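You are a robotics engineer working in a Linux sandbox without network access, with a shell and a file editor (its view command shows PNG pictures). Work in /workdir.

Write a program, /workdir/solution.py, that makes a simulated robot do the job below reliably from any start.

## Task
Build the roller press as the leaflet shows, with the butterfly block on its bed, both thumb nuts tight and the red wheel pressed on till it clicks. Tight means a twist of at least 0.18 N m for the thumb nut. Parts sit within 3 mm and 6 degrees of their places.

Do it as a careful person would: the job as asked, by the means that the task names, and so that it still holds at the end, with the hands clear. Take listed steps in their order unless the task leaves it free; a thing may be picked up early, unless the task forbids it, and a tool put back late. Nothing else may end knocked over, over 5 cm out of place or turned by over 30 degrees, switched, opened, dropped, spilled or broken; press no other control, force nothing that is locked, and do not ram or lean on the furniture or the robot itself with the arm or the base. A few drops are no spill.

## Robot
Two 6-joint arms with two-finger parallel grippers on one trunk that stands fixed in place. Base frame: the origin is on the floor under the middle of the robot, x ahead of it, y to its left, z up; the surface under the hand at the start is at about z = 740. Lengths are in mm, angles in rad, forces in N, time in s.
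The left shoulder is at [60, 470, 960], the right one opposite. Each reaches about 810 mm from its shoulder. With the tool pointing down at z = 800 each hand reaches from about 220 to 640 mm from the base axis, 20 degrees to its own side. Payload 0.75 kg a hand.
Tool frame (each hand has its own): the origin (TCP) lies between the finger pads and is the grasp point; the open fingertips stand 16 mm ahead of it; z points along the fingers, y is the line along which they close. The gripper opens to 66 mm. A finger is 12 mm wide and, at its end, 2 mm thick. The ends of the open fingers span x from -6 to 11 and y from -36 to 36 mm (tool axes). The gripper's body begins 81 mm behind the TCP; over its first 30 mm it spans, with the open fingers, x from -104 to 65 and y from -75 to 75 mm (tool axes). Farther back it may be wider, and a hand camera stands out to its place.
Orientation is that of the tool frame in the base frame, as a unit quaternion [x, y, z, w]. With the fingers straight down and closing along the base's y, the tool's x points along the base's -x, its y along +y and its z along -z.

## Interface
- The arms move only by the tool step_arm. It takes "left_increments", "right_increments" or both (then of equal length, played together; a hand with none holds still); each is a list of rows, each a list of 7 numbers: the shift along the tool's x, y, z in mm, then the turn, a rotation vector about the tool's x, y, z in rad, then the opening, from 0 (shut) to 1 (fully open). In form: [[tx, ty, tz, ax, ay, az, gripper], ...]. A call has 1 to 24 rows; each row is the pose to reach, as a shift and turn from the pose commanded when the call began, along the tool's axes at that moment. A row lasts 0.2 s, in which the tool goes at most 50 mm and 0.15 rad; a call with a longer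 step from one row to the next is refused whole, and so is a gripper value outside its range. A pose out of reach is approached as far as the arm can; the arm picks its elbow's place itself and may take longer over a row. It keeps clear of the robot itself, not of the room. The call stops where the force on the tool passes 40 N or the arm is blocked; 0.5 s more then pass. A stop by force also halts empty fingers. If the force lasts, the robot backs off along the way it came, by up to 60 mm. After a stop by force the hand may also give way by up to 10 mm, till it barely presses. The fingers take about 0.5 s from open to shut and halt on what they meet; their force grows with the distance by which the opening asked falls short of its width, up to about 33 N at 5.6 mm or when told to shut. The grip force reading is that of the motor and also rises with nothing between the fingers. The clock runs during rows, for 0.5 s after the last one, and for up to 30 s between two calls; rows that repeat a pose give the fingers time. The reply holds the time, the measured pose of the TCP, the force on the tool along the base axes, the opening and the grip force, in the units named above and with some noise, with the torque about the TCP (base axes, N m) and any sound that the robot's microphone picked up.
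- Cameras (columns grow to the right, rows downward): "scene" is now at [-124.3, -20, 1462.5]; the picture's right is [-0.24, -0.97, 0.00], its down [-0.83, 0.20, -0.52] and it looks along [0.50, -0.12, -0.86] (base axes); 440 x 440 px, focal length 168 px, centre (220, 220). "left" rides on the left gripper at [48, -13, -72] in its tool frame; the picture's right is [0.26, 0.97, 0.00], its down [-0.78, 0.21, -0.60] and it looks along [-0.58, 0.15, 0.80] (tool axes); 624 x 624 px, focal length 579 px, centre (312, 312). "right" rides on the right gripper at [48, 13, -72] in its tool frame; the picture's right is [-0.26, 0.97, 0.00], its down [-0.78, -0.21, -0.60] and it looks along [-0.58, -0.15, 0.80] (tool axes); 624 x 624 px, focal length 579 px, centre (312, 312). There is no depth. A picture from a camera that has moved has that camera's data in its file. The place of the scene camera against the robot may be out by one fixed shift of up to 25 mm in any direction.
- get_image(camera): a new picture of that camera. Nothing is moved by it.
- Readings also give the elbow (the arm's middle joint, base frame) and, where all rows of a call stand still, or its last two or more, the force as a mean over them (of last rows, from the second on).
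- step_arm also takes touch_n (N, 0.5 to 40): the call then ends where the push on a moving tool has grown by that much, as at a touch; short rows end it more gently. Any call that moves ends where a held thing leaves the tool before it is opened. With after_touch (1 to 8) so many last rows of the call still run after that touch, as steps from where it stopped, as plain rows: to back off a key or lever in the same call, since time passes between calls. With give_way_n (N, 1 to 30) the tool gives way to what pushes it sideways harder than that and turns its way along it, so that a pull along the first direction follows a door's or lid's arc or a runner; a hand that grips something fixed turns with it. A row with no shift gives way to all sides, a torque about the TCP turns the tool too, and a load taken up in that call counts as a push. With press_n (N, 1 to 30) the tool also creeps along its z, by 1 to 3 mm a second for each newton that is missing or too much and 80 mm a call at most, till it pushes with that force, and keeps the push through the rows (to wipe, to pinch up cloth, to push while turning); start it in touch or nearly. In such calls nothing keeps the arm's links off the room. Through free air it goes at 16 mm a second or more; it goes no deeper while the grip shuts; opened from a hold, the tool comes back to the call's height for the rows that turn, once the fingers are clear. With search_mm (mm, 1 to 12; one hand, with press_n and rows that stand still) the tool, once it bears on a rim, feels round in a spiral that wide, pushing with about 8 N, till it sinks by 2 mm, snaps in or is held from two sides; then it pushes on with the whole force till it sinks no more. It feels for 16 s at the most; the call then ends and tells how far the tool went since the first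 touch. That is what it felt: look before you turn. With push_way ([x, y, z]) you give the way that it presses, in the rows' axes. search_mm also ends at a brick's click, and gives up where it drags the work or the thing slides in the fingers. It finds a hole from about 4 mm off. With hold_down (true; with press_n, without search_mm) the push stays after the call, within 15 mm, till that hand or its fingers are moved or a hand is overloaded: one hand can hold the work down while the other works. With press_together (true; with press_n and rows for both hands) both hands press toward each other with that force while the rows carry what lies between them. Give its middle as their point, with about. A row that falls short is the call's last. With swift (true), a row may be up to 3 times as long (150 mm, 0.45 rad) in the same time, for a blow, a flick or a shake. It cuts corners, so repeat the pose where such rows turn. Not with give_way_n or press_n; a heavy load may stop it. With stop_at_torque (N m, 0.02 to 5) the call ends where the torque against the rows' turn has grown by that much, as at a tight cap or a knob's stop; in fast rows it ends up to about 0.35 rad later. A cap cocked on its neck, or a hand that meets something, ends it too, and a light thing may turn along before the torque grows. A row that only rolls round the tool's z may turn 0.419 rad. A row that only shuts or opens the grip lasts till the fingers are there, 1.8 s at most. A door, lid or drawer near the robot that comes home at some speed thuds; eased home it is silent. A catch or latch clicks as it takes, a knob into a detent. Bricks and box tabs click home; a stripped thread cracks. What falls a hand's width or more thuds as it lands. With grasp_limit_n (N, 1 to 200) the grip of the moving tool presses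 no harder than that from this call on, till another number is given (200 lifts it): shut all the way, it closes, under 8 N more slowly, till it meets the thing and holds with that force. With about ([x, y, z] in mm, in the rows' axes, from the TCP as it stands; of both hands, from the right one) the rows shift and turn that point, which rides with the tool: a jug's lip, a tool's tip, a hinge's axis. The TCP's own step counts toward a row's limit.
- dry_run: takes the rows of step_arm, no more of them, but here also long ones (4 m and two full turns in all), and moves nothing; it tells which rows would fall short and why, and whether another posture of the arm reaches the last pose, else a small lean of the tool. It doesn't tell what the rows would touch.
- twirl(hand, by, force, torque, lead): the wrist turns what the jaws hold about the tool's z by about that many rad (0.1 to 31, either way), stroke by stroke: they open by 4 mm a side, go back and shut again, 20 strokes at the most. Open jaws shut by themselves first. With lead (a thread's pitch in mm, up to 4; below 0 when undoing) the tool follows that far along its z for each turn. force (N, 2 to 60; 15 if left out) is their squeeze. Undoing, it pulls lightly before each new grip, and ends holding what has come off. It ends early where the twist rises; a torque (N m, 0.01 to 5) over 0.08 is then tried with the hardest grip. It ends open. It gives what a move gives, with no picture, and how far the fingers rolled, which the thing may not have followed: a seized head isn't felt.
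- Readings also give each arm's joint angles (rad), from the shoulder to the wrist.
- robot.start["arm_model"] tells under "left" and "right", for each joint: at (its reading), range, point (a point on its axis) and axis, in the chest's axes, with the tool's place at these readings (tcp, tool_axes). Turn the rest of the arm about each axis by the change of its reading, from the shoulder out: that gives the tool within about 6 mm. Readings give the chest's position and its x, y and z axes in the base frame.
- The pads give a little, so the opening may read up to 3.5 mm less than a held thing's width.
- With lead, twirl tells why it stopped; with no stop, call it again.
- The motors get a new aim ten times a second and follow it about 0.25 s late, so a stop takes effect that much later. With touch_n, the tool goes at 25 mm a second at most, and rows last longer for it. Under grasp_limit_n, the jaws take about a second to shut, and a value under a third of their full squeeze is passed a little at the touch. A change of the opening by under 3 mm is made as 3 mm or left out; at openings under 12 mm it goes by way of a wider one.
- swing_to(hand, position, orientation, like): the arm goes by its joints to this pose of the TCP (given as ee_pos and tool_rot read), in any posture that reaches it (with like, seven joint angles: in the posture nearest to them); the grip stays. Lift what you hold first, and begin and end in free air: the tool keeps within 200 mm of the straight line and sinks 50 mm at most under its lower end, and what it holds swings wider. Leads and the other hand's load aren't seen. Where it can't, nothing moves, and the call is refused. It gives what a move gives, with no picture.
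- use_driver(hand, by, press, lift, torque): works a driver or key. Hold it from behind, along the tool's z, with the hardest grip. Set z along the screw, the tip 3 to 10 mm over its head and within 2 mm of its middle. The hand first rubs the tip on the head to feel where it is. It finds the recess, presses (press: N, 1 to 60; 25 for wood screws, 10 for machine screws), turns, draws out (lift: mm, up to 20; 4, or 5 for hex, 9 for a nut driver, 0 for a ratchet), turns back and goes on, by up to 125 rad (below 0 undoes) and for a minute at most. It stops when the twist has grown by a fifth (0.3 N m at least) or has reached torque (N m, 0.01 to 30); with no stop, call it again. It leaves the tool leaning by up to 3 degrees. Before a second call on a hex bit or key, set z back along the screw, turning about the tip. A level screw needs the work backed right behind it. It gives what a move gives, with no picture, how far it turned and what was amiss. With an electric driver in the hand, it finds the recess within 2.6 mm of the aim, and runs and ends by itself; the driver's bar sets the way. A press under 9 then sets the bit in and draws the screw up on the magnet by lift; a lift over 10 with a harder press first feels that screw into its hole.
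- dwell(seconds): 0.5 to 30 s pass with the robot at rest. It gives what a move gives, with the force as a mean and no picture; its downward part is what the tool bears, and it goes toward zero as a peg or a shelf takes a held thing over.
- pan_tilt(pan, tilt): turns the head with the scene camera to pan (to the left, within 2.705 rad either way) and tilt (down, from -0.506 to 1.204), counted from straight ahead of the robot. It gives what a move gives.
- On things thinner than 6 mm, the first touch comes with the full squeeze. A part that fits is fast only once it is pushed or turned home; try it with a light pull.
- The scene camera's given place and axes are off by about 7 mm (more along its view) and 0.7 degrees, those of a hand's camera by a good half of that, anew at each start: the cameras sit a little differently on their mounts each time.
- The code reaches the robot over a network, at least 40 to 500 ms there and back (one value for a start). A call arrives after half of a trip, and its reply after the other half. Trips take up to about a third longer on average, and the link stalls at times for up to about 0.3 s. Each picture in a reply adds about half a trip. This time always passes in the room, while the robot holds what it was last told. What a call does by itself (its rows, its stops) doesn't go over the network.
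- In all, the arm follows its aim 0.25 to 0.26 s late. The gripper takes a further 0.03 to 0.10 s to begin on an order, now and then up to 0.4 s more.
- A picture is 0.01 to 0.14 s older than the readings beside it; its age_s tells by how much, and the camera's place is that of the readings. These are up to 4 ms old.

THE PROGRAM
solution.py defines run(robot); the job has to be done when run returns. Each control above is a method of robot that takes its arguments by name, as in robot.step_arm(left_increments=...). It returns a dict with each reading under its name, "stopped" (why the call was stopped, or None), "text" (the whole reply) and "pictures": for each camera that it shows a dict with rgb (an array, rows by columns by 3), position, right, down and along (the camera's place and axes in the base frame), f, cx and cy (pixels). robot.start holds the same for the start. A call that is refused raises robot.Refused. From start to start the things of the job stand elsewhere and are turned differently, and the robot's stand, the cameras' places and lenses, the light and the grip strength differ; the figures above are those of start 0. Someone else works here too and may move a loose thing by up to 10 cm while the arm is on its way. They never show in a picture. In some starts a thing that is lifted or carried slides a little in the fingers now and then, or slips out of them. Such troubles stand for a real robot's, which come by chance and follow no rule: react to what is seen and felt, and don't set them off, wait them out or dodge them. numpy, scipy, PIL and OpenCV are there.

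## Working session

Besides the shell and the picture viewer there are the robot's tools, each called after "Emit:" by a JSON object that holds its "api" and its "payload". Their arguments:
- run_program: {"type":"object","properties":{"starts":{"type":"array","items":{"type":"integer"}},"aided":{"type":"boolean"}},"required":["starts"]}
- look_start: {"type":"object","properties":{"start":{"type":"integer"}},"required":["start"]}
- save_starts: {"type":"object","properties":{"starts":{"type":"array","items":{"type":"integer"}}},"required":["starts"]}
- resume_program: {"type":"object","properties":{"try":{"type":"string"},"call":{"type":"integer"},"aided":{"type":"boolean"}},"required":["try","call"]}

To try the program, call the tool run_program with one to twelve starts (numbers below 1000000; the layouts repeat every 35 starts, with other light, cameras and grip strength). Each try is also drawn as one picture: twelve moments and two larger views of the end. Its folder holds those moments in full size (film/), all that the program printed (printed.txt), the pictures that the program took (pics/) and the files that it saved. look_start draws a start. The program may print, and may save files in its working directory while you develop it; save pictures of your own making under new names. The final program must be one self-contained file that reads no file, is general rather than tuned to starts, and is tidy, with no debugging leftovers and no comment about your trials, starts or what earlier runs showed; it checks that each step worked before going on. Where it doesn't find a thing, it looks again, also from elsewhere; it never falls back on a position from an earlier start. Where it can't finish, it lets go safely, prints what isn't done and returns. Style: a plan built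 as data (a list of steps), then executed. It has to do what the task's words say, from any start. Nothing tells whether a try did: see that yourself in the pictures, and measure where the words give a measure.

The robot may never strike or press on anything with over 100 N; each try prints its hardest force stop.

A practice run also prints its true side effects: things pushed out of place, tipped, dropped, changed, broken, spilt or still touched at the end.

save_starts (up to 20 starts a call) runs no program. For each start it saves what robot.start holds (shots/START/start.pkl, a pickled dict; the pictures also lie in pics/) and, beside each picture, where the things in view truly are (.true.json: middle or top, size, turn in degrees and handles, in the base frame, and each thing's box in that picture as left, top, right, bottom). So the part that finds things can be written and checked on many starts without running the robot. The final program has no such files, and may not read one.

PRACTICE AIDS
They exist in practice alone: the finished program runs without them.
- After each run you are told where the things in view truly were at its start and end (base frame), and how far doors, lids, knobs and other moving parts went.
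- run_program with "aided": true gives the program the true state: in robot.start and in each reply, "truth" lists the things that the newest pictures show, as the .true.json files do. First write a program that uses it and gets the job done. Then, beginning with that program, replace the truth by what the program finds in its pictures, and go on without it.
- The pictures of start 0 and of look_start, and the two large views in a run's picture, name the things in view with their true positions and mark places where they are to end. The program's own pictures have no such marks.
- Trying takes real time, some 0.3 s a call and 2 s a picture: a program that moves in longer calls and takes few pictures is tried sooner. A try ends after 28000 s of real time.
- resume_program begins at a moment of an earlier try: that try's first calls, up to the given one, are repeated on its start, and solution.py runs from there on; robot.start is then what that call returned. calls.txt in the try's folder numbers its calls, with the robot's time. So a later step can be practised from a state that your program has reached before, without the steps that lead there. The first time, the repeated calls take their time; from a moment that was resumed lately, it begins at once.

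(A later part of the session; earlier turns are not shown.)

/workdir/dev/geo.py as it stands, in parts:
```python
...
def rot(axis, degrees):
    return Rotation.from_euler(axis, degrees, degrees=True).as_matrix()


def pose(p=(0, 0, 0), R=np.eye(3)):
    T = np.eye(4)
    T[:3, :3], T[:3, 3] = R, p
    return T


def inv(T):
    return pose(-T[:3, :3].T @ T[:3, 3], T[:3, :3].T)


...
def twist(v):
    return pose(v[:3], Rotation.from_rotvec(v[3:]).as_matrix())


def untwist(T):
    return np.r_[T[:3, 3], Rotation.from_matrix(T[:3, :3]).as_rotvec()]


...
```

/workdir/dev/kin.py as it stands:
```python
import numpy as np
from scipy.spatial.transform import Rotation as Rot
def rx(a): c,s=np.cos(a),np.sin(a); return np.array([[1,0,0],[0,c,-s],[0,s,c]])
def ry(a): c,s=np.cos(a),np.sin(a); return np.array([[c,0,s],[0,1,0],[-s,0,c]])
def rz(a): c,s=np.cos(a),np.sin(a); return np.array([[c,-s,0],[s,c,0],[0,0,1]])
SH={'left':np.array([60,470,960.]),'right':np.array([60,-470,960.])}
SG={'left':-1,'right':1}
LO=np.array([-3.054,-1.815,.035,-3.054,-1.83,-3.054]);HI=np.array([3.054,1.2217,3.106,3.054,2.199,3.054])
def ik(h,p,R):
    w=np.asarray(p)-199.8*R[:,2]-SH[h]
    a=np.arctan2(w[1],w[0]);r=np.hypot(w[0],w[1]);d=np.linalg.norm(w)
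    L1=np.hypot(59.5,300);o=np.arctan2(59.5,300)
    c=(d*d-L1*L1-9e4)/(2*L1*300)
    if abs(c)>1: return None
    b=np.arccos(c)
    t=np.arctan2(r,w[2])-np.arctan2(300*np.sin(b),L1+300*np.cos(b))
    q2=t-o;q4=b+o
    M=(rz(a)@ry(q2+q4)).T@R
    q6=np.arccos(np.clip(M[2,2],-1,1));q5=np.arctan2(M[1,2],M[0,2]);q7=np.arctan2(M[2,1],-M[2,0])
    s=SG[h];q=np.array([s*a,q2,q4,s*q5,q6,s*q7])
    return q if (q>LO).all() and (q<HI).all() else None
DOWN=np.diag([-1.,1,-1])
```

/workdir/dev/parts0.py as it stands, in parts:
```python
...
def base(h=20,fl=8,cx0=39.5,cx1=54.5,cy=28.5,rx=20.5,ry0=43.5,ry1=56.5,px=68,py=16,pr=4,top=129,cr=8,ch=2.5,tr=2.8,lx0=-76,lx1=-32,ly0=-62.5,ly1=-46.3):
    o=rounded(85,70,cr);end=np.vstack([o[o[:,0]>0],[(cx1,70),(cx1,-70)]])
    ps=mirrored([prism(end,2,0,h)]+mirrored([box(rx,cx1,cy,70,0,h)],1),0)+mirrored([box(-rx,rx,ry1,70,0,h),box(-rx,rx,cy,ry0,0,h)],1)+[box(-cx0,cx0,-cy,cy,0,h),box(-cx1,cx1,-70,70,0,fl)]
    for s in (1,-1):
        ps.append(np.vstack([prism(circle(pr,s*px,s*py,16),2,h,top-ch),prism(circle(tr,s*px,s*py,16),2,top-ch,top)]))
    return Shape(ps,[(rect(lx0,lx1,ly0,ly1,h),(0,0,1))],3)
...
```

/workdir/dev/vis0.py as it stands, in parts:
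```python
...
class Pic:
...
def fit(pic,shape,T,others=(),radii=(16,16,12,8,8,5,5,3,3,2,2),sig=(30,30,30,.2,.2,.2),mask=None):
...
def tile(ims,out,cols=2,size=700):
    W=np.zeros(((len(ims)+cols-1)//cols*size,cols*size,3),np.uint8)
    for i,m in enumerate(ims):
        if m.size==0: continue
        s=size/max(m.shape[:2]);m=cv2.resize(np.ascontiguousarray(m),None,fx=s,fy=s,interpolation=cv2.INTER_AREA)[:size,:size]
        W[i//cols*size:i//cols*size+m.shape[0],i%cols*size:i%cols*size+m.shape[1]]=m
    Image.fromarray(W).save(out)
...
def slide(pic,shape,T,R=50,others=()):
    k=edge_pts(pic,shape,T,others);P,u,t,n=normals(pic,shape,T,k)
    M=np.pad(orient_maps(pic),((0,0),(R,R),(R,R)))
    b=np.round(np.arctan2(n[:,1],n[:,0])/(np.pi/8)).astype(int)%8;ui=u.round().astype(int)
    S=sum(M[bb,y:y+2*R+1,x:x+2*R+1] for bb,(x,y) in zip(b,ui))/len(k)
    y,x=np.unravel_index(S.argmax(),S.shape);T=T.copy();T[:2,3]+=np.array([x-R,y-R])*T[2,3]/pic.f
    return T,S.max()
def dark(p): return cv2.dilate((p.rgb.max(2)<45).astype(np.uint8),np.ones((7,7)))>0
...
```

View /tmp/a.png

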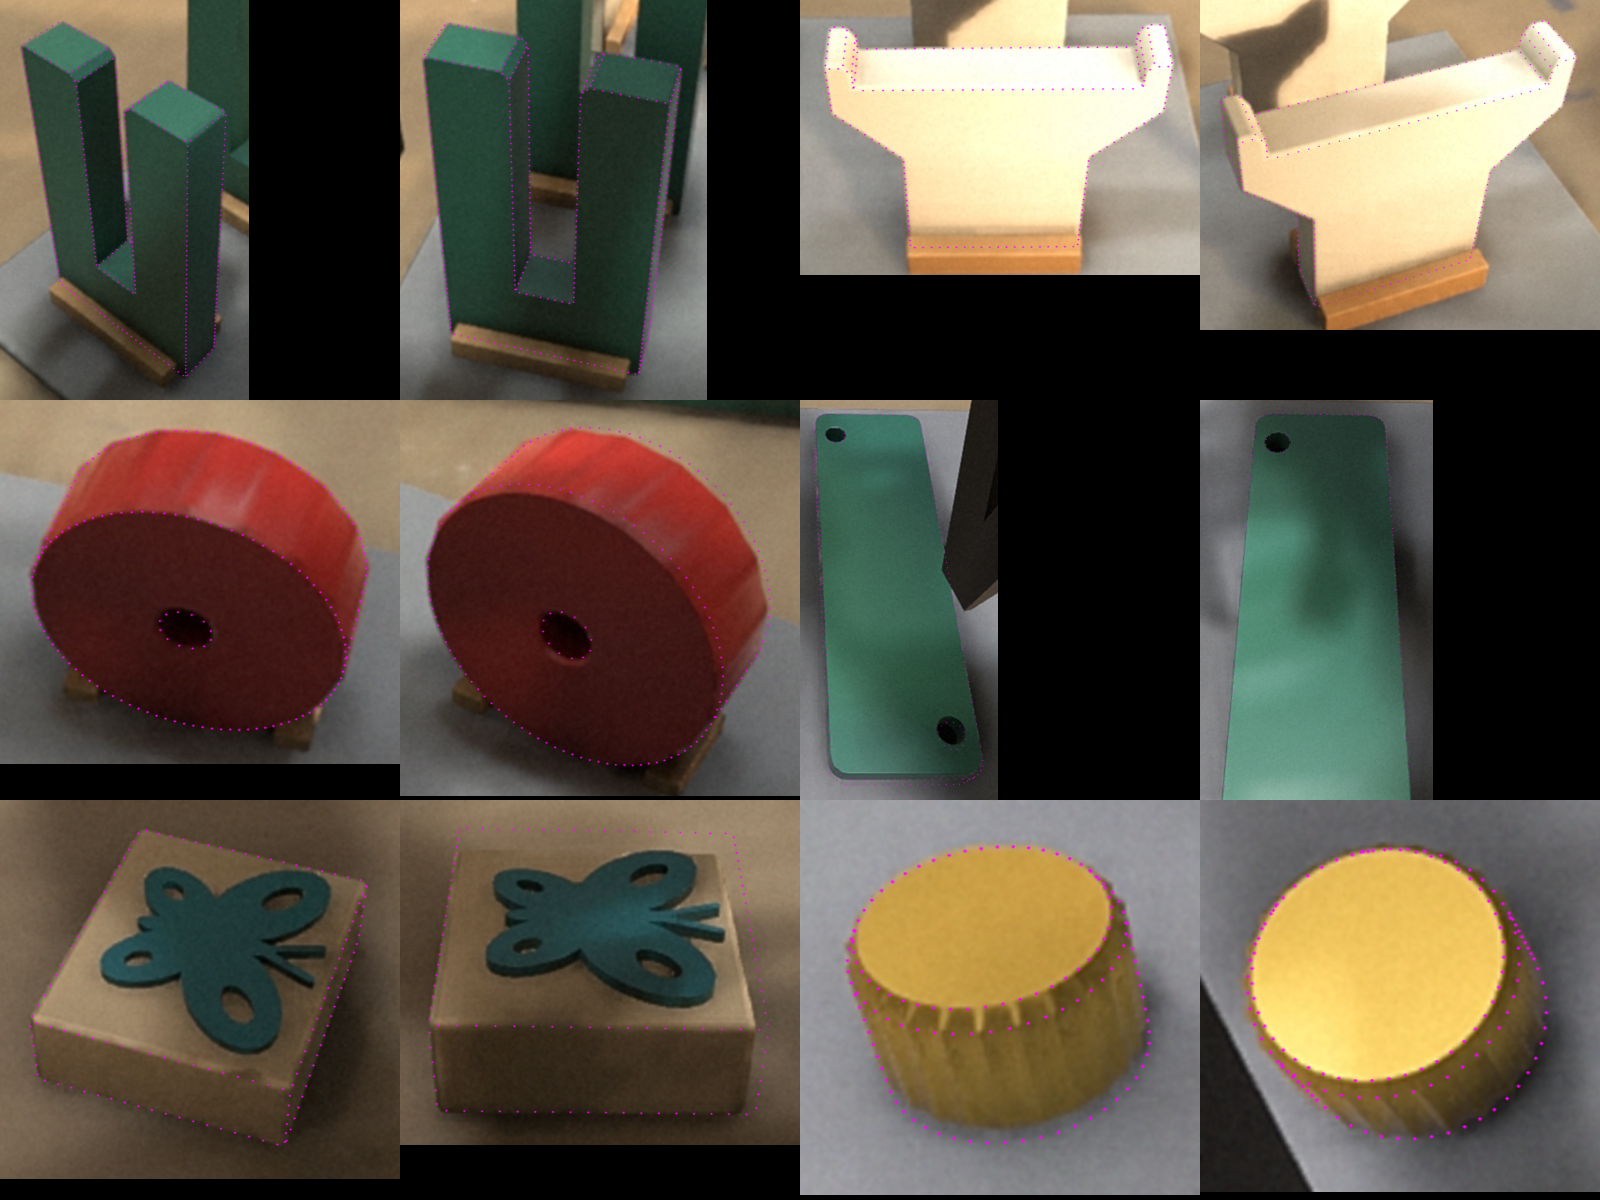

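```bash
cd /workdir
cat > /tmp/t3.py <<'E'
import sys;sys.path.insert(0,'/workdir/dev')
from vis0 import *
import parts0 as P,pickle
L=pickle.load(open('runs/007_start1/log.pkl','rb'))
B=pose((412,-84,740),rot('z',110));sh=P.base(top=128,tr=3,ch=3);out=[]
for j in list(range(9,21))+list(range(27,34)):
    h,r,d=L[j];p=Pic(d=d);T0=inv(p.T)@B
    T,_=slide(p,sh,T0);T,i=fit(p,sh,T,mask=dark(p))
    C=B@inv(T);Tt=pose(r[h+'_ee_pos'],Rotation.from_quat(r[h+'_tool_rot']).as_matrix())
    true=C@inv(p.T)@Tt
    print(j,h,round(i['inl'],2),'dp',true[:3,3]-Tt[:3,3],'dr',np.degrees(Rotation.from_matrix(true[:3,:3]@Tt[:3,:3].T).as_rotvec()),np.delete(r[h+'_joint angles'],2),r[h+'_ft_force'])
    out.append((h,np.delete(r[h+'_joint angles'],2),Tt,p.T,T,r))
pickle.dump(out,open('/tmp/cal.pkl','wb'))
E
python3 /tmp/t3.py
```

```text
9 right 0.95 dp [-3.36 -0.35 -2.78] dr [-0.85 -2.7  -0.93] [ 0.83  0.55  1.14  0.01  1.76 -0.21] [-5.6, -5.3, -1.7]
10 right 0.97 dp [-1.79 -1.35 -2.64] dr [-0.29 -2.19 -0.41] [ 0.84  0.16  1.72  0.    1.32 -0.2 ] [4.7, 5.0, 0.7]
11 right 0.95 dp [-3.6   0.11 -2.91] dr [ 0.24 -1.64  0.13] [ 0.85  0.19  1.94 -0.01  0.88 -0.19] [0.5, -0.4, 2.6]
12 right 0.96 dp [ 0.35 -1.17 -3.11] dr [-0.95 -1.67 -0.35] [ 0.64  0.37  1.62  0.05  1.13 -1.21] [-4.6, -3.9, -0.5]
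13 right 0.97 dp [-6.4   2.22 -2.54] dr [ 0.21 -2.33 -0.42] [1.   0.4  1.49 0.03 1.28 0.73] [-2.5, -3.7, -0.8]
14 right 0.96 dp [-7.4   5.22 -3.01] dr [-0.19 -2.49 -1.01] [1.   0.57 1.12 0.12 1.47 1.24] [-5.6, -6.5, -0.5]
15 right 0.96 dp [ 2.71  0.36 -1.86] dr [-1.34 -2.08 -0.73] [ 0.61  0.56  1.2  -0.03  1.42 -1.74] [3.5, 1.5, -1.3]
16 right 0.94 dp [-7.44  4.06 -2.32] dr [ 1.55 -1.39  0.86] [ 1.12  0.2   2.06 -0.35  0.71  0.75] [3.6, 5.6, -2.0]
17 right 0.97 dp [-5.52  2.48 -2.01] dr [ 1.39 -1.82  0.19] [ 1.19  0.    2.06 -0.21  0.97  0.7 ] [0.6, 1.1, -2.9]
18 right 0.97 dp [-0.88 -3.19 -3.66] dr [-1.   -1.28 -0.31] [ 0.52 -0.05  2.1   0.19  0.94 -1.06] [3.8, 2.5, -1.9]
19 right 0.97 dp [-0.94 -2.12 -2.47] dr [-0.13 -2.09 -0.59] [ 0.86 -0.13  1.93 -0.    1.31 -0.18] [2.3, 1.7, -2.9]
20 right 0.89 dp [-2.61  0.05 -2.06] dr [-0.72 -3.22 -1.11] [ 0.86  0.92  0.53 -0.18  2.14 -0.68] [-6.8, -9.3, -2.5]
27 left 0.95 dp [ 0.35  1.17 -9.33] dr [-0.46  0.66  0.1 ] [ 0.99  0.48  1.27  0.    1.35 -0.31] [-3.4, 6.1, -1.5]
28 left 0.93 dp [ 1.58  1.23 -9.56] dr [-0.04  0.48  0.35] [ 1.13  0.29  1.67 -0.09  1.    0.13] [4.2, -7.4, 0.2]
29 left 0.95 dp [-0.43  0.59 -8.78] dr [-0.43  0.6   0.2 ] [ 0.98  0.2   1.61  0.01  1.22 -0.33] [0.5, -1.0, -3.7]
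30 left 0.95 dp [ 0.41  0.65 -8.85] dr [-0.62  0.63  0.16] [ 0.89  0.51  1.35  0.06  1.18 -0.69] [-4.6, 6.1, 0.8]
31 left 0.84 dp [-1.04 -0.26 -7.6 ] dr [-0.92  0.67  0.01] [ 0.71  0.41  1.31  0.11  1.37 -1.13] [3.3, -2.1, -1.8]
32 left 0.95 dp [  0.91   1.26 -10.13] dr [0.19 0.53 0.16] [ 1.25  0.39  1.37 -0.09  1.31  0.48] [3.5, -8.5, 0.0]
33 left 0.93 dp [ 2.16  1.33 -9.31] dr [-0.15  0.28  0.51] [ 1.03  0.37  1.74 -0.03  0.75 -0.17] [4.0, -7.1, -1.7]
```

```bash
cd /workdir; cat > /tmp/t4.py <<'E'
import sys;sys.path.insert(0,'/workdir/dev')
from vis0 import *
import pickle
from kin import *
from scipy.optimize import least_squares
D=pickle.load(open('/tmp/cal.pkl','rb'))
def frames(h,q):
    s=SG[h];T=pose(SH[h],rz(s*q[0]));F=[(T[:3,3],s*T[:3,2])]
    T=T@pose(R=ry(q[1]));F.append((T[:3,3],T[:3,1]))
    T=T@pose((59.5,0,300),ry(q[2]));F.append((T[:3,3],T[:3,1]))
    T=T@pose((0,0,300),rz(s*q[3]));F.append((T[:3,3],s*T[:3,2]))
    T=T@pose(R=ry(q[4]));F.append((T[:3,3],T[:3,1]))
    T=T@pose((0,0,199.8),rz(s*q[5]));F.append((T[:3,3],s*T[:3,2]))
    return T,F
def grav(h,q):
    T,F=frames(h,q);m=[(2,(F[1][0]+F[2][0])/2,.8),(3,(F[2][0]+F[3][0])/2,.8),(6,T[:3,3]-120*T[:3,2],.9)]
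    return np.array([sum(np.cross(p-F[j][0],[0,0,-9.8e-3*w])@F[j][1] for n,p,w in m if j<n) for j in range(6)])
for h in ('right','left'):
  d=[x for x in D if x[0]==h]
  print(h,'fk check',np.abs([frames(h,x[1])[0][:3,3]-x[2][:3,3] for x in d]).max(0))
  for use in ('c','co','cog','cogb','cob'):
    def res(x,pr=True):
        B=pose((412+x[0],-84+x[1],740),rot('z',110+x[2]));out=[]
        for _,q,Tt,Tc,T,r in d:
            dq=x[9:15]*('o' in use)+('g' in use)*x[15:21]*grav(h,q)
            A=Tt@inv(frames(h,q)[0])@frames(h,q+np.radians(dq))[0]
            if 'b' in use: A=pose(SH[h])@twist(x[21:27]*[1,1,1,.01745,.01745,.01745])@pose(-SH[h])@A
            C=A@inv(Tt)@Tc@twist(x[3:9]*[1,1,1,.01745,.01745,.01745])
            out.append(untwist(inv(B)@C@T)*[1,1,1,57.3,57.3,57.3])
        out=np.array(out)
        return np.r_[(out/[.3,.3,.3,.1,.1,.1]).ravel(),x/np.r_[.4,.4,.4,3,3,3,.5,.5,.5,[3]*6,[1]*6,3,3,3,.5,.5,.5]] if pr else out
    x=least_squares(res,np.zeros(27)).x
    print(use,'rms',res(x,False).std(0),'\n   base',x[:3],'cam',x[3:9],'off',x[9:15],'g',x[15:21],'b',x[21:])
E
python3 /tmp/t4.py
```

```text
right fk check [0.78 0.61 0.5 ]
c rms [4.19 2.45 3.97 0.62 1.11 0.73] 
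   base [-6.2  -2.89 -3.48] cam [15.9  -9.08 -2.78 -0.88 -3.02  2.72] off [0. 0. 0. 0. 0. 0.] g [0. 0. 0. 0. 0. 0.] b [0. 0. 0. 0. 0. 0.]
co rms [0.21 0.25 0.33 0.06 0.07 0.06] 
   base [ 1.13  1.25 -0.06] cam [-1.11 -4.49 -1.84 -0.01  0.26  0.29] off [ 1.33  0.1   0.18 -2.23 -1.4   2.51] g [0. 0. 0. 0. 0. 0.] b [0. 0. 0. 0. 0. 0.]
cog rms [0.21 0.23 0.36 0.05 0.04 0.06] 
   base [ 0.57  0.63 -0.05] cam [-1.13 -5.05 -1.33  0.03  0.25  0.29] off [ 1.34 -0.35  0.12 -2.23 -1.38  2.49] g [0.   0.04 0.06 0.59 0.24 0.  ] b [0. 0. 0. 0. 0. 0.]
cogb rms [0.09 0.14 0.27 0.04 0.04 0.06] 
   base [ 0.03  0.03 -0.  ] cam [-1.14 -3.76 -2.33 -0.05  0.22  0.29] off [ 1.34 -0.4  -0.05 -2.26 -1.12  2.41] g [-0.    0.   -0.01 -0.33  0.07  0.  ] b [-1.65 -1.87 -2.16 -0.33  0.37 -0.01]
cob rms [0.11 0.18 0.27 0.04 0.04 0.06] 
   base [ 0.03  0.03 -0.  ] cam [-1.16 -3.81 -2.25 -0.03  0.21  0.3 ] off [ 1.34 -0.2  -0.09 -2.26 -1.17  2.41] g [ 0. -0. -0.  0. -0. -0.] b [-1.7  -1.93 -1.82 -0.21  0.27 -0.01]
left fk check [0.53 0.19 0.84]
c rms [1.09 1.28 2.47 0.1  0.43 0.19] 
   base [ 3.47 -1.26 -1.64] cam [10.72 -4.84  8.35 -0.11 -1.38  0.66] off [0. 0. 0. 0. 0. 0.] g [0. 0. 0. 0. 0. 0.] b [0. 0. 0. 0. 0. 0.]
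co rms [0.14 0.12 0.21 0.03 0.08 0.05] 
   base [ 0.05 -0.04 -0.27] cam [ 0.11 -4.26  5.71 -0.49  0.25  0.22] off [-0.64  0.14  0.24  1.18  0.14 -1.07] g [0. 0. 0. 0. 0. 0.] b [0. 0. 0. 0. 0. 0.]
cog rms [0.16 0.12 0.19 0.03 0.07 0.05] 
   base [ 0.03 -0.01 -0.27] cam [ 0.11 -4.23  5.85 -0.48  0.25  0.21] off [-0.64  0.05  0.66  1.18  0.14 -1.07] g [ 0.    0.01 -0.1   0.06 -0.24  0.  ] b [0. 0. 0. 0. 0. 0.]
cogb rms [0.15 0.1  0.09 0.03 0.02 0.03] 
   base [ 0.01 -0.   -0.08] cam [ 0.28 -2.54  4.   -0.44  0.07  0.06] off [-0.6   0.    0.11  1.26  0.34 -0.83] g [-0.    0.01 -0.01 -0.26 -0.08 -0.  ] b [-0.49  0.13 -3.88  0.17 -0.31  0.01]
cob rms [0.16 0.09 0.11 0.03 0.02 0.03] 
   base [ 0.02 -0.01 -0.08] cam [ 0.36 -2.47  4.26 -0.46  0.06  0.06] off [-0.59  0.24 -0.04  1.25  0.33 -0.83] g [-0. -0.  0. -0. -0.  0.] b [-0.86  0.65 -3.34  0.15 -0.33  0.01]
```

```bash
cd /workdir
cat dev/geo.py dev/kin.py > solution.py; cat >> solution.py <<'E'
import pickle,time
CAM={'left':(np.array([48,-13,-72.7]),np.array([[.256,.967,0],[-.776,.205,-.596],[-.576,.153,.803]]).T),
     'right':(np.array([48,13,-72.7]),np.array([[-.256,.967,0],[-.776,-.205,-.596],[-.576,-.153,.803]]).T)}
def view(h,target,dist,az,el,roll=0):
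    a=np.array([np.cos(np.radians(az))*np.cos(np.radians(el)),np.sin(np.radians(az))*np.cos(np.radians(el)),-np.sin(np.radians(el))])
    r=np.array([-np.sin(np.radians(az)),np.cos(np.radians(az)),0]);d=np.cross(a,r)
    C=np.c_[r,d,a]@rz(np.radians(roll))
    R=Rot.from_matrix(C@CAM[h][1].T).as_matrix()
    return pose(np.array(target)-dist*a-R@CAM[h][0],R)
def run(robot):
    log=[];pics=[]
    meas=lambda r,h:pose(r[h+'_ee_pos'],Rot.from_quat(r[h+'_tool_rot']).as_matrix())
    cmd={h:meas(robot.start,h) for h in SH};g={h:1 for h in SH}
    def step(h,Ts,tag='',**k):
        t=time.time()
        r=getattr(robot,'step_arm')(**{h+'_increments':[list(untwist(inv(cmd[h])@T))+[g[h]] for T in Ts]},**k)
        cmd[h]=Ts[-1];log.append((tag,h,cmd[h],{a:b for a,b in r.items() if a not in('pictures','truth')},list(r.get('pictures',{})),time.time()-t));return r
    def go(h,T,tag='',hold=0):
        d=inv(cmd[h])@T;v=untwist(d);n=int(max(np.linalg.norm(v[:3])/30,np.linalg.norm(v[3:])/.12))+1
        return step(h,[cmd[h]@twist(v*(i+1)/n) for i in range(n)]+[T]*hold,tag)
    go('left',pose((350,250,1000),rz(-.6)@DOWN))
    h='right';T0=pose((340,-30,930),rz(1.0)@DOWN)
    go(h,T0,'first');log.append(('dwell',h,cmd[h],robot.dwell(seconds=1),[],0));log.append(('dwell',h,cmd[h],robot.dwell(seconds=3),[],0))
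    for ax in ([1,0,0],[0,1,0],[0,0,1]):
        a=rz(1.0)@ax
        for d in (1,2,3,4,6,8,12,16,15,14,12,10,8,6,4,2,0,-4,-8): go(h,pose(a*d)@T0,f'ax{ax}{d}')
        go(h,T0,'back')
    rng=np.random.default_rng(0)
    for k in range(6):
        go(h,pose(rng.normal(size=3)*[15,15,10])@T0,'away');go(h,T0,'direct')
        A=np.array([12,8,8,.04,.04,.04])*(1,.5)[k%2]
        step(h,[T0@twist(A*(-1)**i*.75**i) for i in range(12)]+[T0],'dither')
    go(h,pose((420,-150,950),rz(.3)@DOWN))
    for hh,T in (('right',pose((480,-460,900),rz(-.3)@DOWN)),('left',pose((400,200,930),rz(0)@DOWN))):
        go(hh,T)
        for o in (1,.8,.6,.45,.3,.15,0,1):
            g[hh]=o;r=step(hh,[T]*3,'open');pics.append((hh,log[-1][3],robot.get_image(camera=hh)['pictures'][hh]))
    go('left',pose((400,300,1050),rz(0)@DOWN))
    P=np.array([330,-90,950.])
    go('right',pose(P,rz(.9)@DOWN))
    for yaw in (.9,.1,-.7,1.7,2.5,-1.4):
        go('right',pose(P,rz(yaw)@DOWN));go('left',view('left',P+[0,0,70],360,-62,12),hold=2)
        pics.append(('left',log[-1][3],robot.get_image(camera='left')['pictures']['left']))
    pickle.dump((log,pics),open('log.pkl','wb'))
    print(log[1][3]['text'],log[1][4:])
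E
```

```text
(no output)
```

Emit:
{"api": "run_program", "payload": {"starts": [1], "aided": true}}

```text
start 1: the program ran to its end; ended at 156 s after 137 calls; force stops 0; side effects: none; picture: runs/008_start1/film.png
truly, at the start (base frame, mm): press base middle [412.0, -84.0, 805.0], turned 110.0 degrees; slotted cheek middle [502.0, 270.0, 796.0], turned -90.0 degrees; brass bearing middle [281.0, 256.0, 756.0], turned -54.0 degrees; pressure block middle [435.0, -220.0, 753.0], turned -168.0 degrees; bed rest middle [527.0, 110.0, 777.0], turned -90.0 degrees; slotted cheek middle [502.0, 205.0, 796.0], turned -90.0 degrees; brass bearing middle [307.0, 314.0, 754.0], turned -137.0 degrees; pressure block middle [316.0, -364.0, 759.0], turned -62.0 degrees; bed rest middle [472.0, 110.0, 777.0], turned -90.0 degrees; drive roller middle [407.0, 202.0, 761.0], turned 180.0 degrees; top roller middle [347.0, 220.0, 761.0], turned -179.0 degrees; press bed middle [447.0, -295.0, 759.0], turned -90.0 degrees; butterfly printing block middle [709.0, -435.0, 747.0], turned 161.0 degrees; press bridge middle [447.0, -382.0, 758.0], turned 0.0 degrees; thumb nut middle [311.0, -316.0, 753.0], turned -121.0 degrees; thumb nut middle [303.0, -443.0, 753.0], turned -87.0 degrees
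truly, at the end (base frame, mm): press base middle [412.0, -84.0, 805.0], turned 110.0 degrees; slotted cheek middle [502.0, 270.0, 796.0], turned -90.0 degrees; brass bearing middle [281.0, 256.0, 756.0], turned -54.0 degrees; pressure block middle [435.0, -220.0, 753.0], turned -168.0 degrees; bed rest middle [527.0, 110.0, 777.0], turned -90.0 degrees; slotted cheek middle [502.0, 205.0, 796.0], turned -90.0 degrees; brass bearing middle [307.0, 314.0, 754.0], turned -137.0 degrees; pressure block middle [316.0, -364.0, 759.0], turned -62.0 degrees; bed rest middle [472.0, 110.0, 777.0], turned -90.0 degrees; drive roller middle [407.0, 202.0, 761.0], turned 180.0 degrees; top roller middle [347.0, 220.0, 761.0], turned -179.0 degrees; press bed middle [447.0, -295.0, 759.0], turned -90.0 degrees; butterfly printing block middle [709.0, -435.0, 747.0], turned 161.0 degrees; press bridge middle [447.0, -382.0, 758.0], turned 0.0 degrees; thumb nut middle [311.0, -316.0, 753.0], turned -121.0 degrees; thumb nut middle [303.0, -443.0, 753.0], turned -87.0 degrees
clock: 4.8
left_ee_pos: [350.4, 248.1, 996.2]
left_tool_rot: [0.296, 0.955, -0.001, -0.004]
left_ft_force: [5.9, -4.5, 2.0]
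left_torque: [0.12, 0.11, 0.03]
left_gripper_width: 66.0
left_grip_force: 0.1
left_joint angles: [0.649, 0.047, 0.0, 1.728, 0.003, 1.375, 0.047]
left_elbow: [118.1, 426.2, 1257.1]
right_ee_pos: [339.6, -31.3, 929.0]
right_tool_rot: [-0.477, 0.879, -0.005, -0.002]
right_ft_force: [-4.3, -7.3, -1.7]
right_torque: [0.14, -0.02, -0.01]
right_gripper_width: 66.0
right_grip_force: 0.1
right_joint angles: [1.005, 0.63, 0.0, 1.07, -0.007, 1.452, 0.01]
right_elbow: [180.0, -280.1, 1167.0]
right joints allow a turn about the tool's z of: [2.967, -2.967]
chest position: [-0.0, -0.1, 959.9]
chest axes: [[1.0, 0.0, 0.0], [0.0, 1.0, 0.0], [0.0, 0.0, 1.0]]
head pan, tilt: [-0.131, 0.874] ([], 3.084882974624634)
```

```bash
cd /workdir; cat > /tmp/t5.py <<'E'
import sys;sys.path.insert(0,'/workdir/dev')
from vis0 import *
import pickle
from kin import *
np.set_printoptions(precision=1)
log,pics=pickle.load(open('runs/008_start1/log.pkl','rb'))
for tag,h,c,r,pp,t in log[1:84]:
    M=pose(r[h+'_ee_pos'],Rotation.from_quat(r[h+'_tool_rot']).as_matrix())
    if tag=='away':continue
    print(tag.replace(' ','')[-9:],r['clock'],rz(-1.)@(M[:3,3]-[340,-30,930]),((ik(h,M[:3,3],M[:3,:3])-ik(h,c[:3,3],c[:3,:3]))*1000).round().astype(int),rz(-1.)@r[h+'_ft_force'],round(t,1))
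print([(round(l[3][l[1]+'_gripper_width'],1),l[3][l[1]+'_grip_force']) for l in log if l[0]=='open'])
ims=[np.ascontiguousarray(p[2]['rgb'][::-1,::-1]) for p in pics]
tile([ims[i] for i in (0,3,6,14,16,17,18,19)],'/tmp/a.png',4,440)
E
python3 /tmp/t5.py
```

```text
first 4.8 [-1.3 -0.4 -1. ] [ 2  2  0 -7  7  8] [-8.5 -0.3 -1.7] 3.1
dwell 6.5 [-0.7 -0.4 -0.9] [ 2  5 -5 -7  9  8] [-7.9 -0.1 -1.7] 0
dwell 10.1 [-0.4 -0.5 -0.9] [ 2  6 -7 -7 10  8] [-6.2  0.3 -0.7] 0
x[1,0,0]1 11.0 [-0.  -0.5 -0.6] [ 2  3 -3 -7  9  8] [-9.5  0.7 -1.4] 0.9
x[1,0,0]2 11.9 [ 1.9 -0.6  0.2] [  2   7 -12  -7  14   8] [-7.5 -0.  -1.4] 1.0
x[1,0,0]3 12.7 [ 2.4 -0.6 -0.3] [ 1  5 -7 -7 11  8] [-8.8 -0.3 -1.1] 1.3
x[1,0,0]4 13.6 [ 3.  -0.7  0.1] [ 1  3 -6 -7 11  8] [-8.5  0.  -0.7] 0.8
x[1,0,0]6 14.4 [ 4.9 -0.6 -0.2] [ 2  2 -4 -7 10  8] [-9.5 -0.3 -1.2] 1.0
x[1,0,0]8 15.2 [ 7.1 -0.5 -0.3] [ 2  3 -5 -7 10  8] [-9.7 -0.4 -1.1] 1.0
[1,0,0]12 16.1 [11.3 -0.6 -0.8] [ 1  5 -6 -7  9  8] [-9.5  0.1 -2.1] 0.8
[1,0,0]16 16.9 [15.6 -0.6 -0.5] [ 1  6 -9 -7 12  8] [-10.4   0.5  -1.2] 1.0
[1,0,0]15 17.8 [15.7 -0.6 -0.7] [  1  12 -19  -7  15   5] [ 3.  -0.7  2.2] 1.4
[1,0,0]14 18.6 [14.1 -0.7 -3.5] [  1  17 -18  -7  17   5] [5.7 1.2 1.7] 1.0
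[1,0,0]12 19.5 [12.3 -0.7 -7.3] [  1  25 -20  -6  17   5] [ 8.4 -0.5  0.8] 0.8
[1,0,0]10 20.3 [ 10.1  -0.5 -11.9] [  2  35 -22  -8  19   5] [12.2 -0.3  0.7] 0.8
x[1,0,0]8 21.1 [  8.4  -0.9 -13.8] [  1  39 -23  -7  17   4] [11.8 -1.1 -0.4] 0.7
x[1,0,0]6 22.0 [  6.6  -0.9 -13.6] [  1  41 -27  -6  21   4] [12.5  0.   0.6] 1.0
x[1,0,0]4 22.8 [  3.8  -0.8 -13.6] [  1  36 -18  -7  15   5] [12.4  0.8  0.6] 1.3
x[1,0,0]2 23.7 [  2.3  -0.9 -12.7] [  1  37 -23  -7  19   4] [12.3 -0.2 -0.1] 0.9
x[1,0,0]0 24.5 [  0.5  -0.8 -13.1] [  1  38 -23  -7  18   5] [11.8 -0.8 -0.6] 0.7
[1,0,0]-4 25.4 [ -3.6  -1.1 -12.8] [  0  37 -22  -7  18   4] [11.6 -0.3 -0.6] 0.8
[1,0,0]-8 26.2 [ -7.8  -1.1 -12.4] [  0  36 -20  -7  18   4] [10.8  1.2 -1. ] 0.8
back 27.0 [-1.1 -1.1 -1.4] [ 1  3 -1 -7  6  4] [-9.8  0.6 -1.2] 0.8
x[0,1,0]1 27.9 [-0.7 -1.1 -0.9] [-1  4 -5 -7  9  2] [-8.7  0.1 -0.8] 1.4
x[0,1,0]2 28.7 [-0.2 -1.  -0.5] [-3  6 -9 -7 11  1] [-9.   0.1 -1.1] 1.0
x[0,1,0]3 29.6 [-0.3 -0.2 -0.7] [-3  6 -9 -7 11  3] [-6.4  0.7 -0.8] 0.9
x[0,1,0]4 30.4 [-0.2  0.6 -0.9] [-4  7 -9 -7 10  3] [-3.4 -0.9 -0.2] 1.0
x[0,1,0]6 31.2 [-0.1  2.6 -0.8] [-4  7 -9 -7 11  0] [-6.1 -0.7 -2. ] 0.8
x[0,1,0]8 32.1 [-0.2  5.2 -0.8] [-3  7 -9 -7 11  1] [-6.6 -0.4 -0.6] 0.9
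[0,1,0]12 32.9 [-0.2  9.7 -1.1] [ -1   8 -10  -8  11   3] [-5.1 -0.4 -0.2] 1.4
[0,1,0]16 33.8 [-0.4 12.9 -1. ] [-3  6 -8 -8 11  1] [-6.8 -0.5 -1. ] 0.8
[0,1,0]15 34.6 [-0.4 12.9 -1. ] [-1  6 -8 -8 11  3] [-9.6 -0.1 -1.8] 0.8
[0,1,0]14 35.4 [-0.3 12.9 -1. ] [ 1  7 -9 -8 12  5] [-4.4 -0.1  0.2] 0.8
[0,1,0]12 36.3 [-0.3 12.5 -1. ] [  4   7 -10  -8  12   8] [-0.7 -0.1  0.7] 1.0
[0,1,0]10 37.1 [-0.2 10.2 -1. ] [  4   8 -11  -8  12   8] [-5.6  0.1 -0.7] 0.7
x[0,1,0]8 38.0 [-0.   8.8 -1. ] [  5   8 -11  -8  12   9] [-3.8  0.3 -0.6] 1.5
x[0,1,0]6 38.8 [ 0.1  6.3 -1. ] [  4   9 -13  -8  13   8] [-6.9  1.1 -0.7] 0.7
x[0,1,0]4 39.6 [-0.1  4.9 -1. ] [  5   8 -11  -9  12   9] [-3.6  1.  -1. ] 0.8
x[0,1,0]2 40.5 [ 0.1  1.5 -0.9] [  2   9 -12  -9  13   6] [-1.2 -0.2 -0.2] 0.8
x[0,1,0]0 41.3 [ 0.3  0.2 -1.2] [  3  11 -15  -8  15   7] [-5.3  0.3 -1.3] 1.0
[0,1,0]-4 42.2 [ 0.1 -4.1 -1.1] [  3  10 -15  -8  15   7] [-5.3 -0.9 -0.9] 0.9
[0,1,0]-8 43.0 [ 0.4 -7.  -1. ] [  5  11 -16  -8  16   9] [-0.5  0.5  2.1] 1.3
back 43.9 [-0.  -2.7 -1.2] [ -2  10 -13  -8  14   1] [ 1.5 -0.1  0.6] 0.8
x[0,0,1]1 44.7 [-0.1 -2.7 -1.3] [ -2  10 -10  -8  11   2] [ 1.7 -0.   1.4] 0.8
x[0,0,1]2 45.6 [-0.4 -2.7 -1.3] [-2 10 -7 -9  8  3] [-6.7 -0.6 -1.7] 0.8
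x[0,0,1]3 46.4 [-0.7 -2.6 -1.2] [-2 11 -5 -8  8  2] [-5.2 -0.  -0.7] 0.8
x[0,0,1]4 47.3 [-0.9 -2.7 -0.9] [-2 13 -6 -9 10  2] [-4.4  0.  -2.6] 0.8
x[0,0,1]6 48.1 [-0.9 -2.7  1.5] [-2 14 -9 -8 14  2] [-5.8  0.5 -1.7] 1.3
x[0,0,1]8 49.0 [-0.6 -2.6  2.8] [ -2  16 -10  -8  12   2] [-5.6  0.2 -2.1] 0.9
[0,0,1]12 49.8 [-0.8 -2.4  5.3] [-2 15 -4 -8  7  2] [-5.1 -0.6 -2.2] 0.9
[0,0,1]16 50.6 [-1.1 -2.5  7.9] [-2 18 -4 -8  9  2] [-4.3 -0.1 -1.5] 0.8
[0,0,1]15 51.5 [-0.4 -2.5  9. ] [-2 17 -9 -8 10  2] [-4.5  1.  -2. ] 0.8
[0,0,1]14 52.3 [-0.4 -2.5  9.1] [ -2  16 -12  -8  14   2] [ 2.2 -0.3  0. ] 1.0
[0,0,1]12 53.2 [ 0.4 -2.6  8.8] [ -2  15 -15  -8  14   2] [ 4.8 -0.   2.7] 1.4
[0,0,1]10 54.0 [ 0.5 -2.3  7.3] [ -1  14 -15  -9  13   3] [4.7 0.1 1.4] 1.0
x[0,0,1]8 54.8 [ 0.7 -2.3  6.4] [ -1  14 -20  -9  17   3] [4.  0.6 1. ] 0.8
x[0,0,1]6 55.7 [ 1.  -2.5  5. ] [ -2  14 -22  -8  18   2] [ 3.  -1.3  2.4] 0.9
x[0,0,1]4 56.5 [ 0.8 -2.4  3.4] [ -2  13 -21  -8  19   2] [2.8 0.  1.9] 0.9
x[0,0,1]2 57.4 [ 1.  -2.3  2.4] [ -1  12 -22  -9  20   3] [3.7 0.3 1.7] 1.0
x[0,0,1]0 58.2 [ 1.3 -2.2  0.8] [ -1  11 -21  -8  17   3] [2.3 0.8 2.4] 1.5
[0,0,1]-4 59.1 [ 0.1 -2.3 -4.8] [-1  6 -8 -8  9  2] [ 3.8 -0.   1.5] 0.9
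[0,0,1]-8 59.9 [ 0.3 -2.4 -8.1] [-1  5 -9 -9  9  3] [ 2.4 -0.5  1.3] 0.8
back 60.8 [-1.6 -2.2 -6.4] [-1 11  3 -9  3  3] [-5.5 -0.3 -2. ] 1.0
direct 62.5 [-0.2 -2.4 -2.3] [ -1  10 -10  -9  12   3] [ 2.4 -0.1  0.8] 0.9
dither 65.7 [-0.4 -0.9 -4.3] [ 1  9 -2 -6  3  0] [-0.4  0.4 -0.7] 3.4
direct 67.4 [-1.  -3.3 -2.7] [-3  3  4 -8  0 -4] [-7.4 -0.1 -1.2] 0.8
dither 70.7 [-0.2 -2.4 -1.7] [  0   4  -1 -12   1   3] [-2.   0.2  0.3] 2.7
direct 72.4 [  0.   -3.6 -12.3] [ -2  28  -8 -12   4  -4] [10.2  0.4 -0.1] 0.8
dither 75.6 [ -1.1  -1.9 -11.1] [ 0 23 -4 -9  6  2] [ 4.6  0.3 -0.6] 2.7
direct 77.5 [-1.8 -1.4 -0.9] [  1  -5  11 -10  -3   3] [-8.8  1.  -1.2] 1.2
dither 80.7 [-0.1 -1.9 -0.4] [  0   3  -3 -10   4   2] [-0.7 -0.4  1.8] 3.1
direct 82.8 [-1.5 -1.9 -1.1] [  0  -3   9 -10  -3   4] [-9.3  0.7 -1.8] 1.4
dither 86.1 [-0.5 -1.9 -1.5] [-1  4 -3 -8  5  2] [-7.6  0.2 -2.3] 3.1
direct 87.8 [-1.2  0.3 -0.6] [ 4  0  3 -9  2  6] [-7.7 -0.4 -1.6] 1.6
dither 91.1 [-0.6 -1.8 -0.4] [ 0  2 -2 -9  5 -1] [-6.4 -0.2 -0.4] 3.0
 92.9 [ -56.5 -133.4   10.1] [  1  27 -11  -6   4  -4] [ 8.8 -2.6 -0.4] 1.6
 95.7 [-286.4 -349.3  -29.1] [-3 -1 -2  8  8 -5] [-2.6  3.1  1.1] 2.8
[(66.0, 0.1), (53.0, 0.0), (40.1, 0.0), (30.0, 0.0), (19.9, 0.1), (10.1, 0.0), (0.0, 25.4), (66.0, 0.1), (66.0, 0.0), (53.0, 0.1), (40.1, 0.0), (30.0, 0.0), (19.9, 0.0), (10.1, 0.0), (0.0, 24.8), (66.0, 0.0)]
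```

View /tmp/a.png

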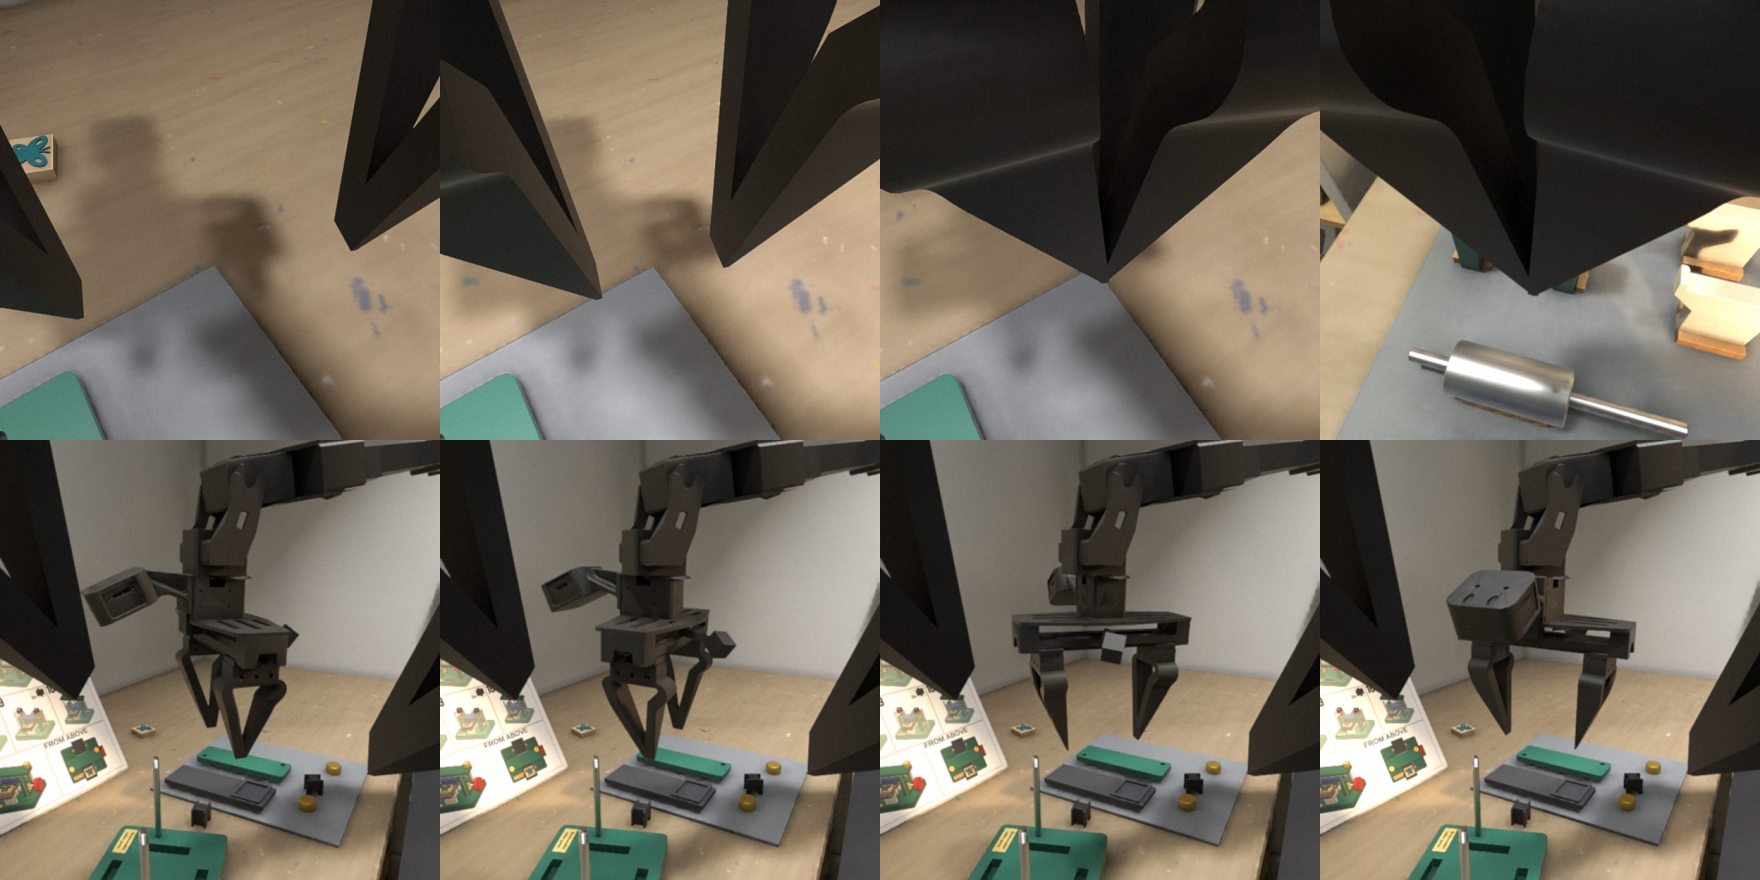

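```bash
cd /workdir
cat dev/geo.py dev/kin.py > solution.py; cat >> solution.py <<'E'
import pickle,time
def fk(h,q):
    s=SG[h]
    return pose(SH[h],rz(s*q[0])@ry(q[1]))@pose((59.5,0,300),ry(q[2]))@pose((0,0,300),rz(s*q[3])@ry(q[4]))@pose((0,0,199.8),rz(s*q[5]))
def run(robot):
    t0=time.time();log=[];cmd={};qc={}
    rng=np.random.default_rng(int(robot.start['left_ee_pos'][0]*10))
    def step(Q,tag):
        n=max(int(max(np.linalg.norm(fk(h,Q[h])[:3,3]-cmd[h][:3,3])/25,np.abs(Q[h]-qc[h]).sum()/.13)) for h in SH)+1
        k={h+'_increments':[list(untwist(inv(cmd[h])@fk(h,qc[h]+(Q[h]-qc[h])*(i+1)/n)))+[1] for i in range(n)] for h in SH}
        r=robot.step_arm(**k)
        for h in SH: qc[h]=Q[h];cmd[h]=fk(h,Q[h])
        log.append((tag,dict(qc),{a:b for a,b in r.items() if a not in('pictures','truth')}))
    for h in SH:
        T=pose((350,-SG[h]*260,1000),rz(SG[h]*.6)@DOWN);qc[h]=ik(h,T[:3,3],T[:3,:3]);cmd[h]=T
        robot.swing_to(hand=h,position=list(T[:3,3]),orientation=list(Rot.from_matrix(T[:3,:3]).as_quat()))
    for rad,z,lean in ((380,960,0),(470,940,0),(550,940,0),(590,930,.2),(520,900,.5),(300,900,0)):
        Q0={}
        for h in SH:
            a=SG[h]*(.45 if h=='left' else .2);Q0[h]=ik(h,SH[h]*[1,1,0]+[rad*np.cos(a),rad*np.sin(a),z],rz(a)@ry(-lean)@DOWN)
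        step(Q0,'big')
        for i in range(12):
            step({h:Q0[h]+rng.uniform(-1,1,6)*[.015,.04,.04,.02,.02,.02] for h in SH},'small')
        log.append(('dwell',dict(qc),robot.dwell(seconds=2)))
    pickle.dump(log,open('log.pkl','wb'))
    print(t0,time.time()-t0)
E
```

```text
(no output)
```

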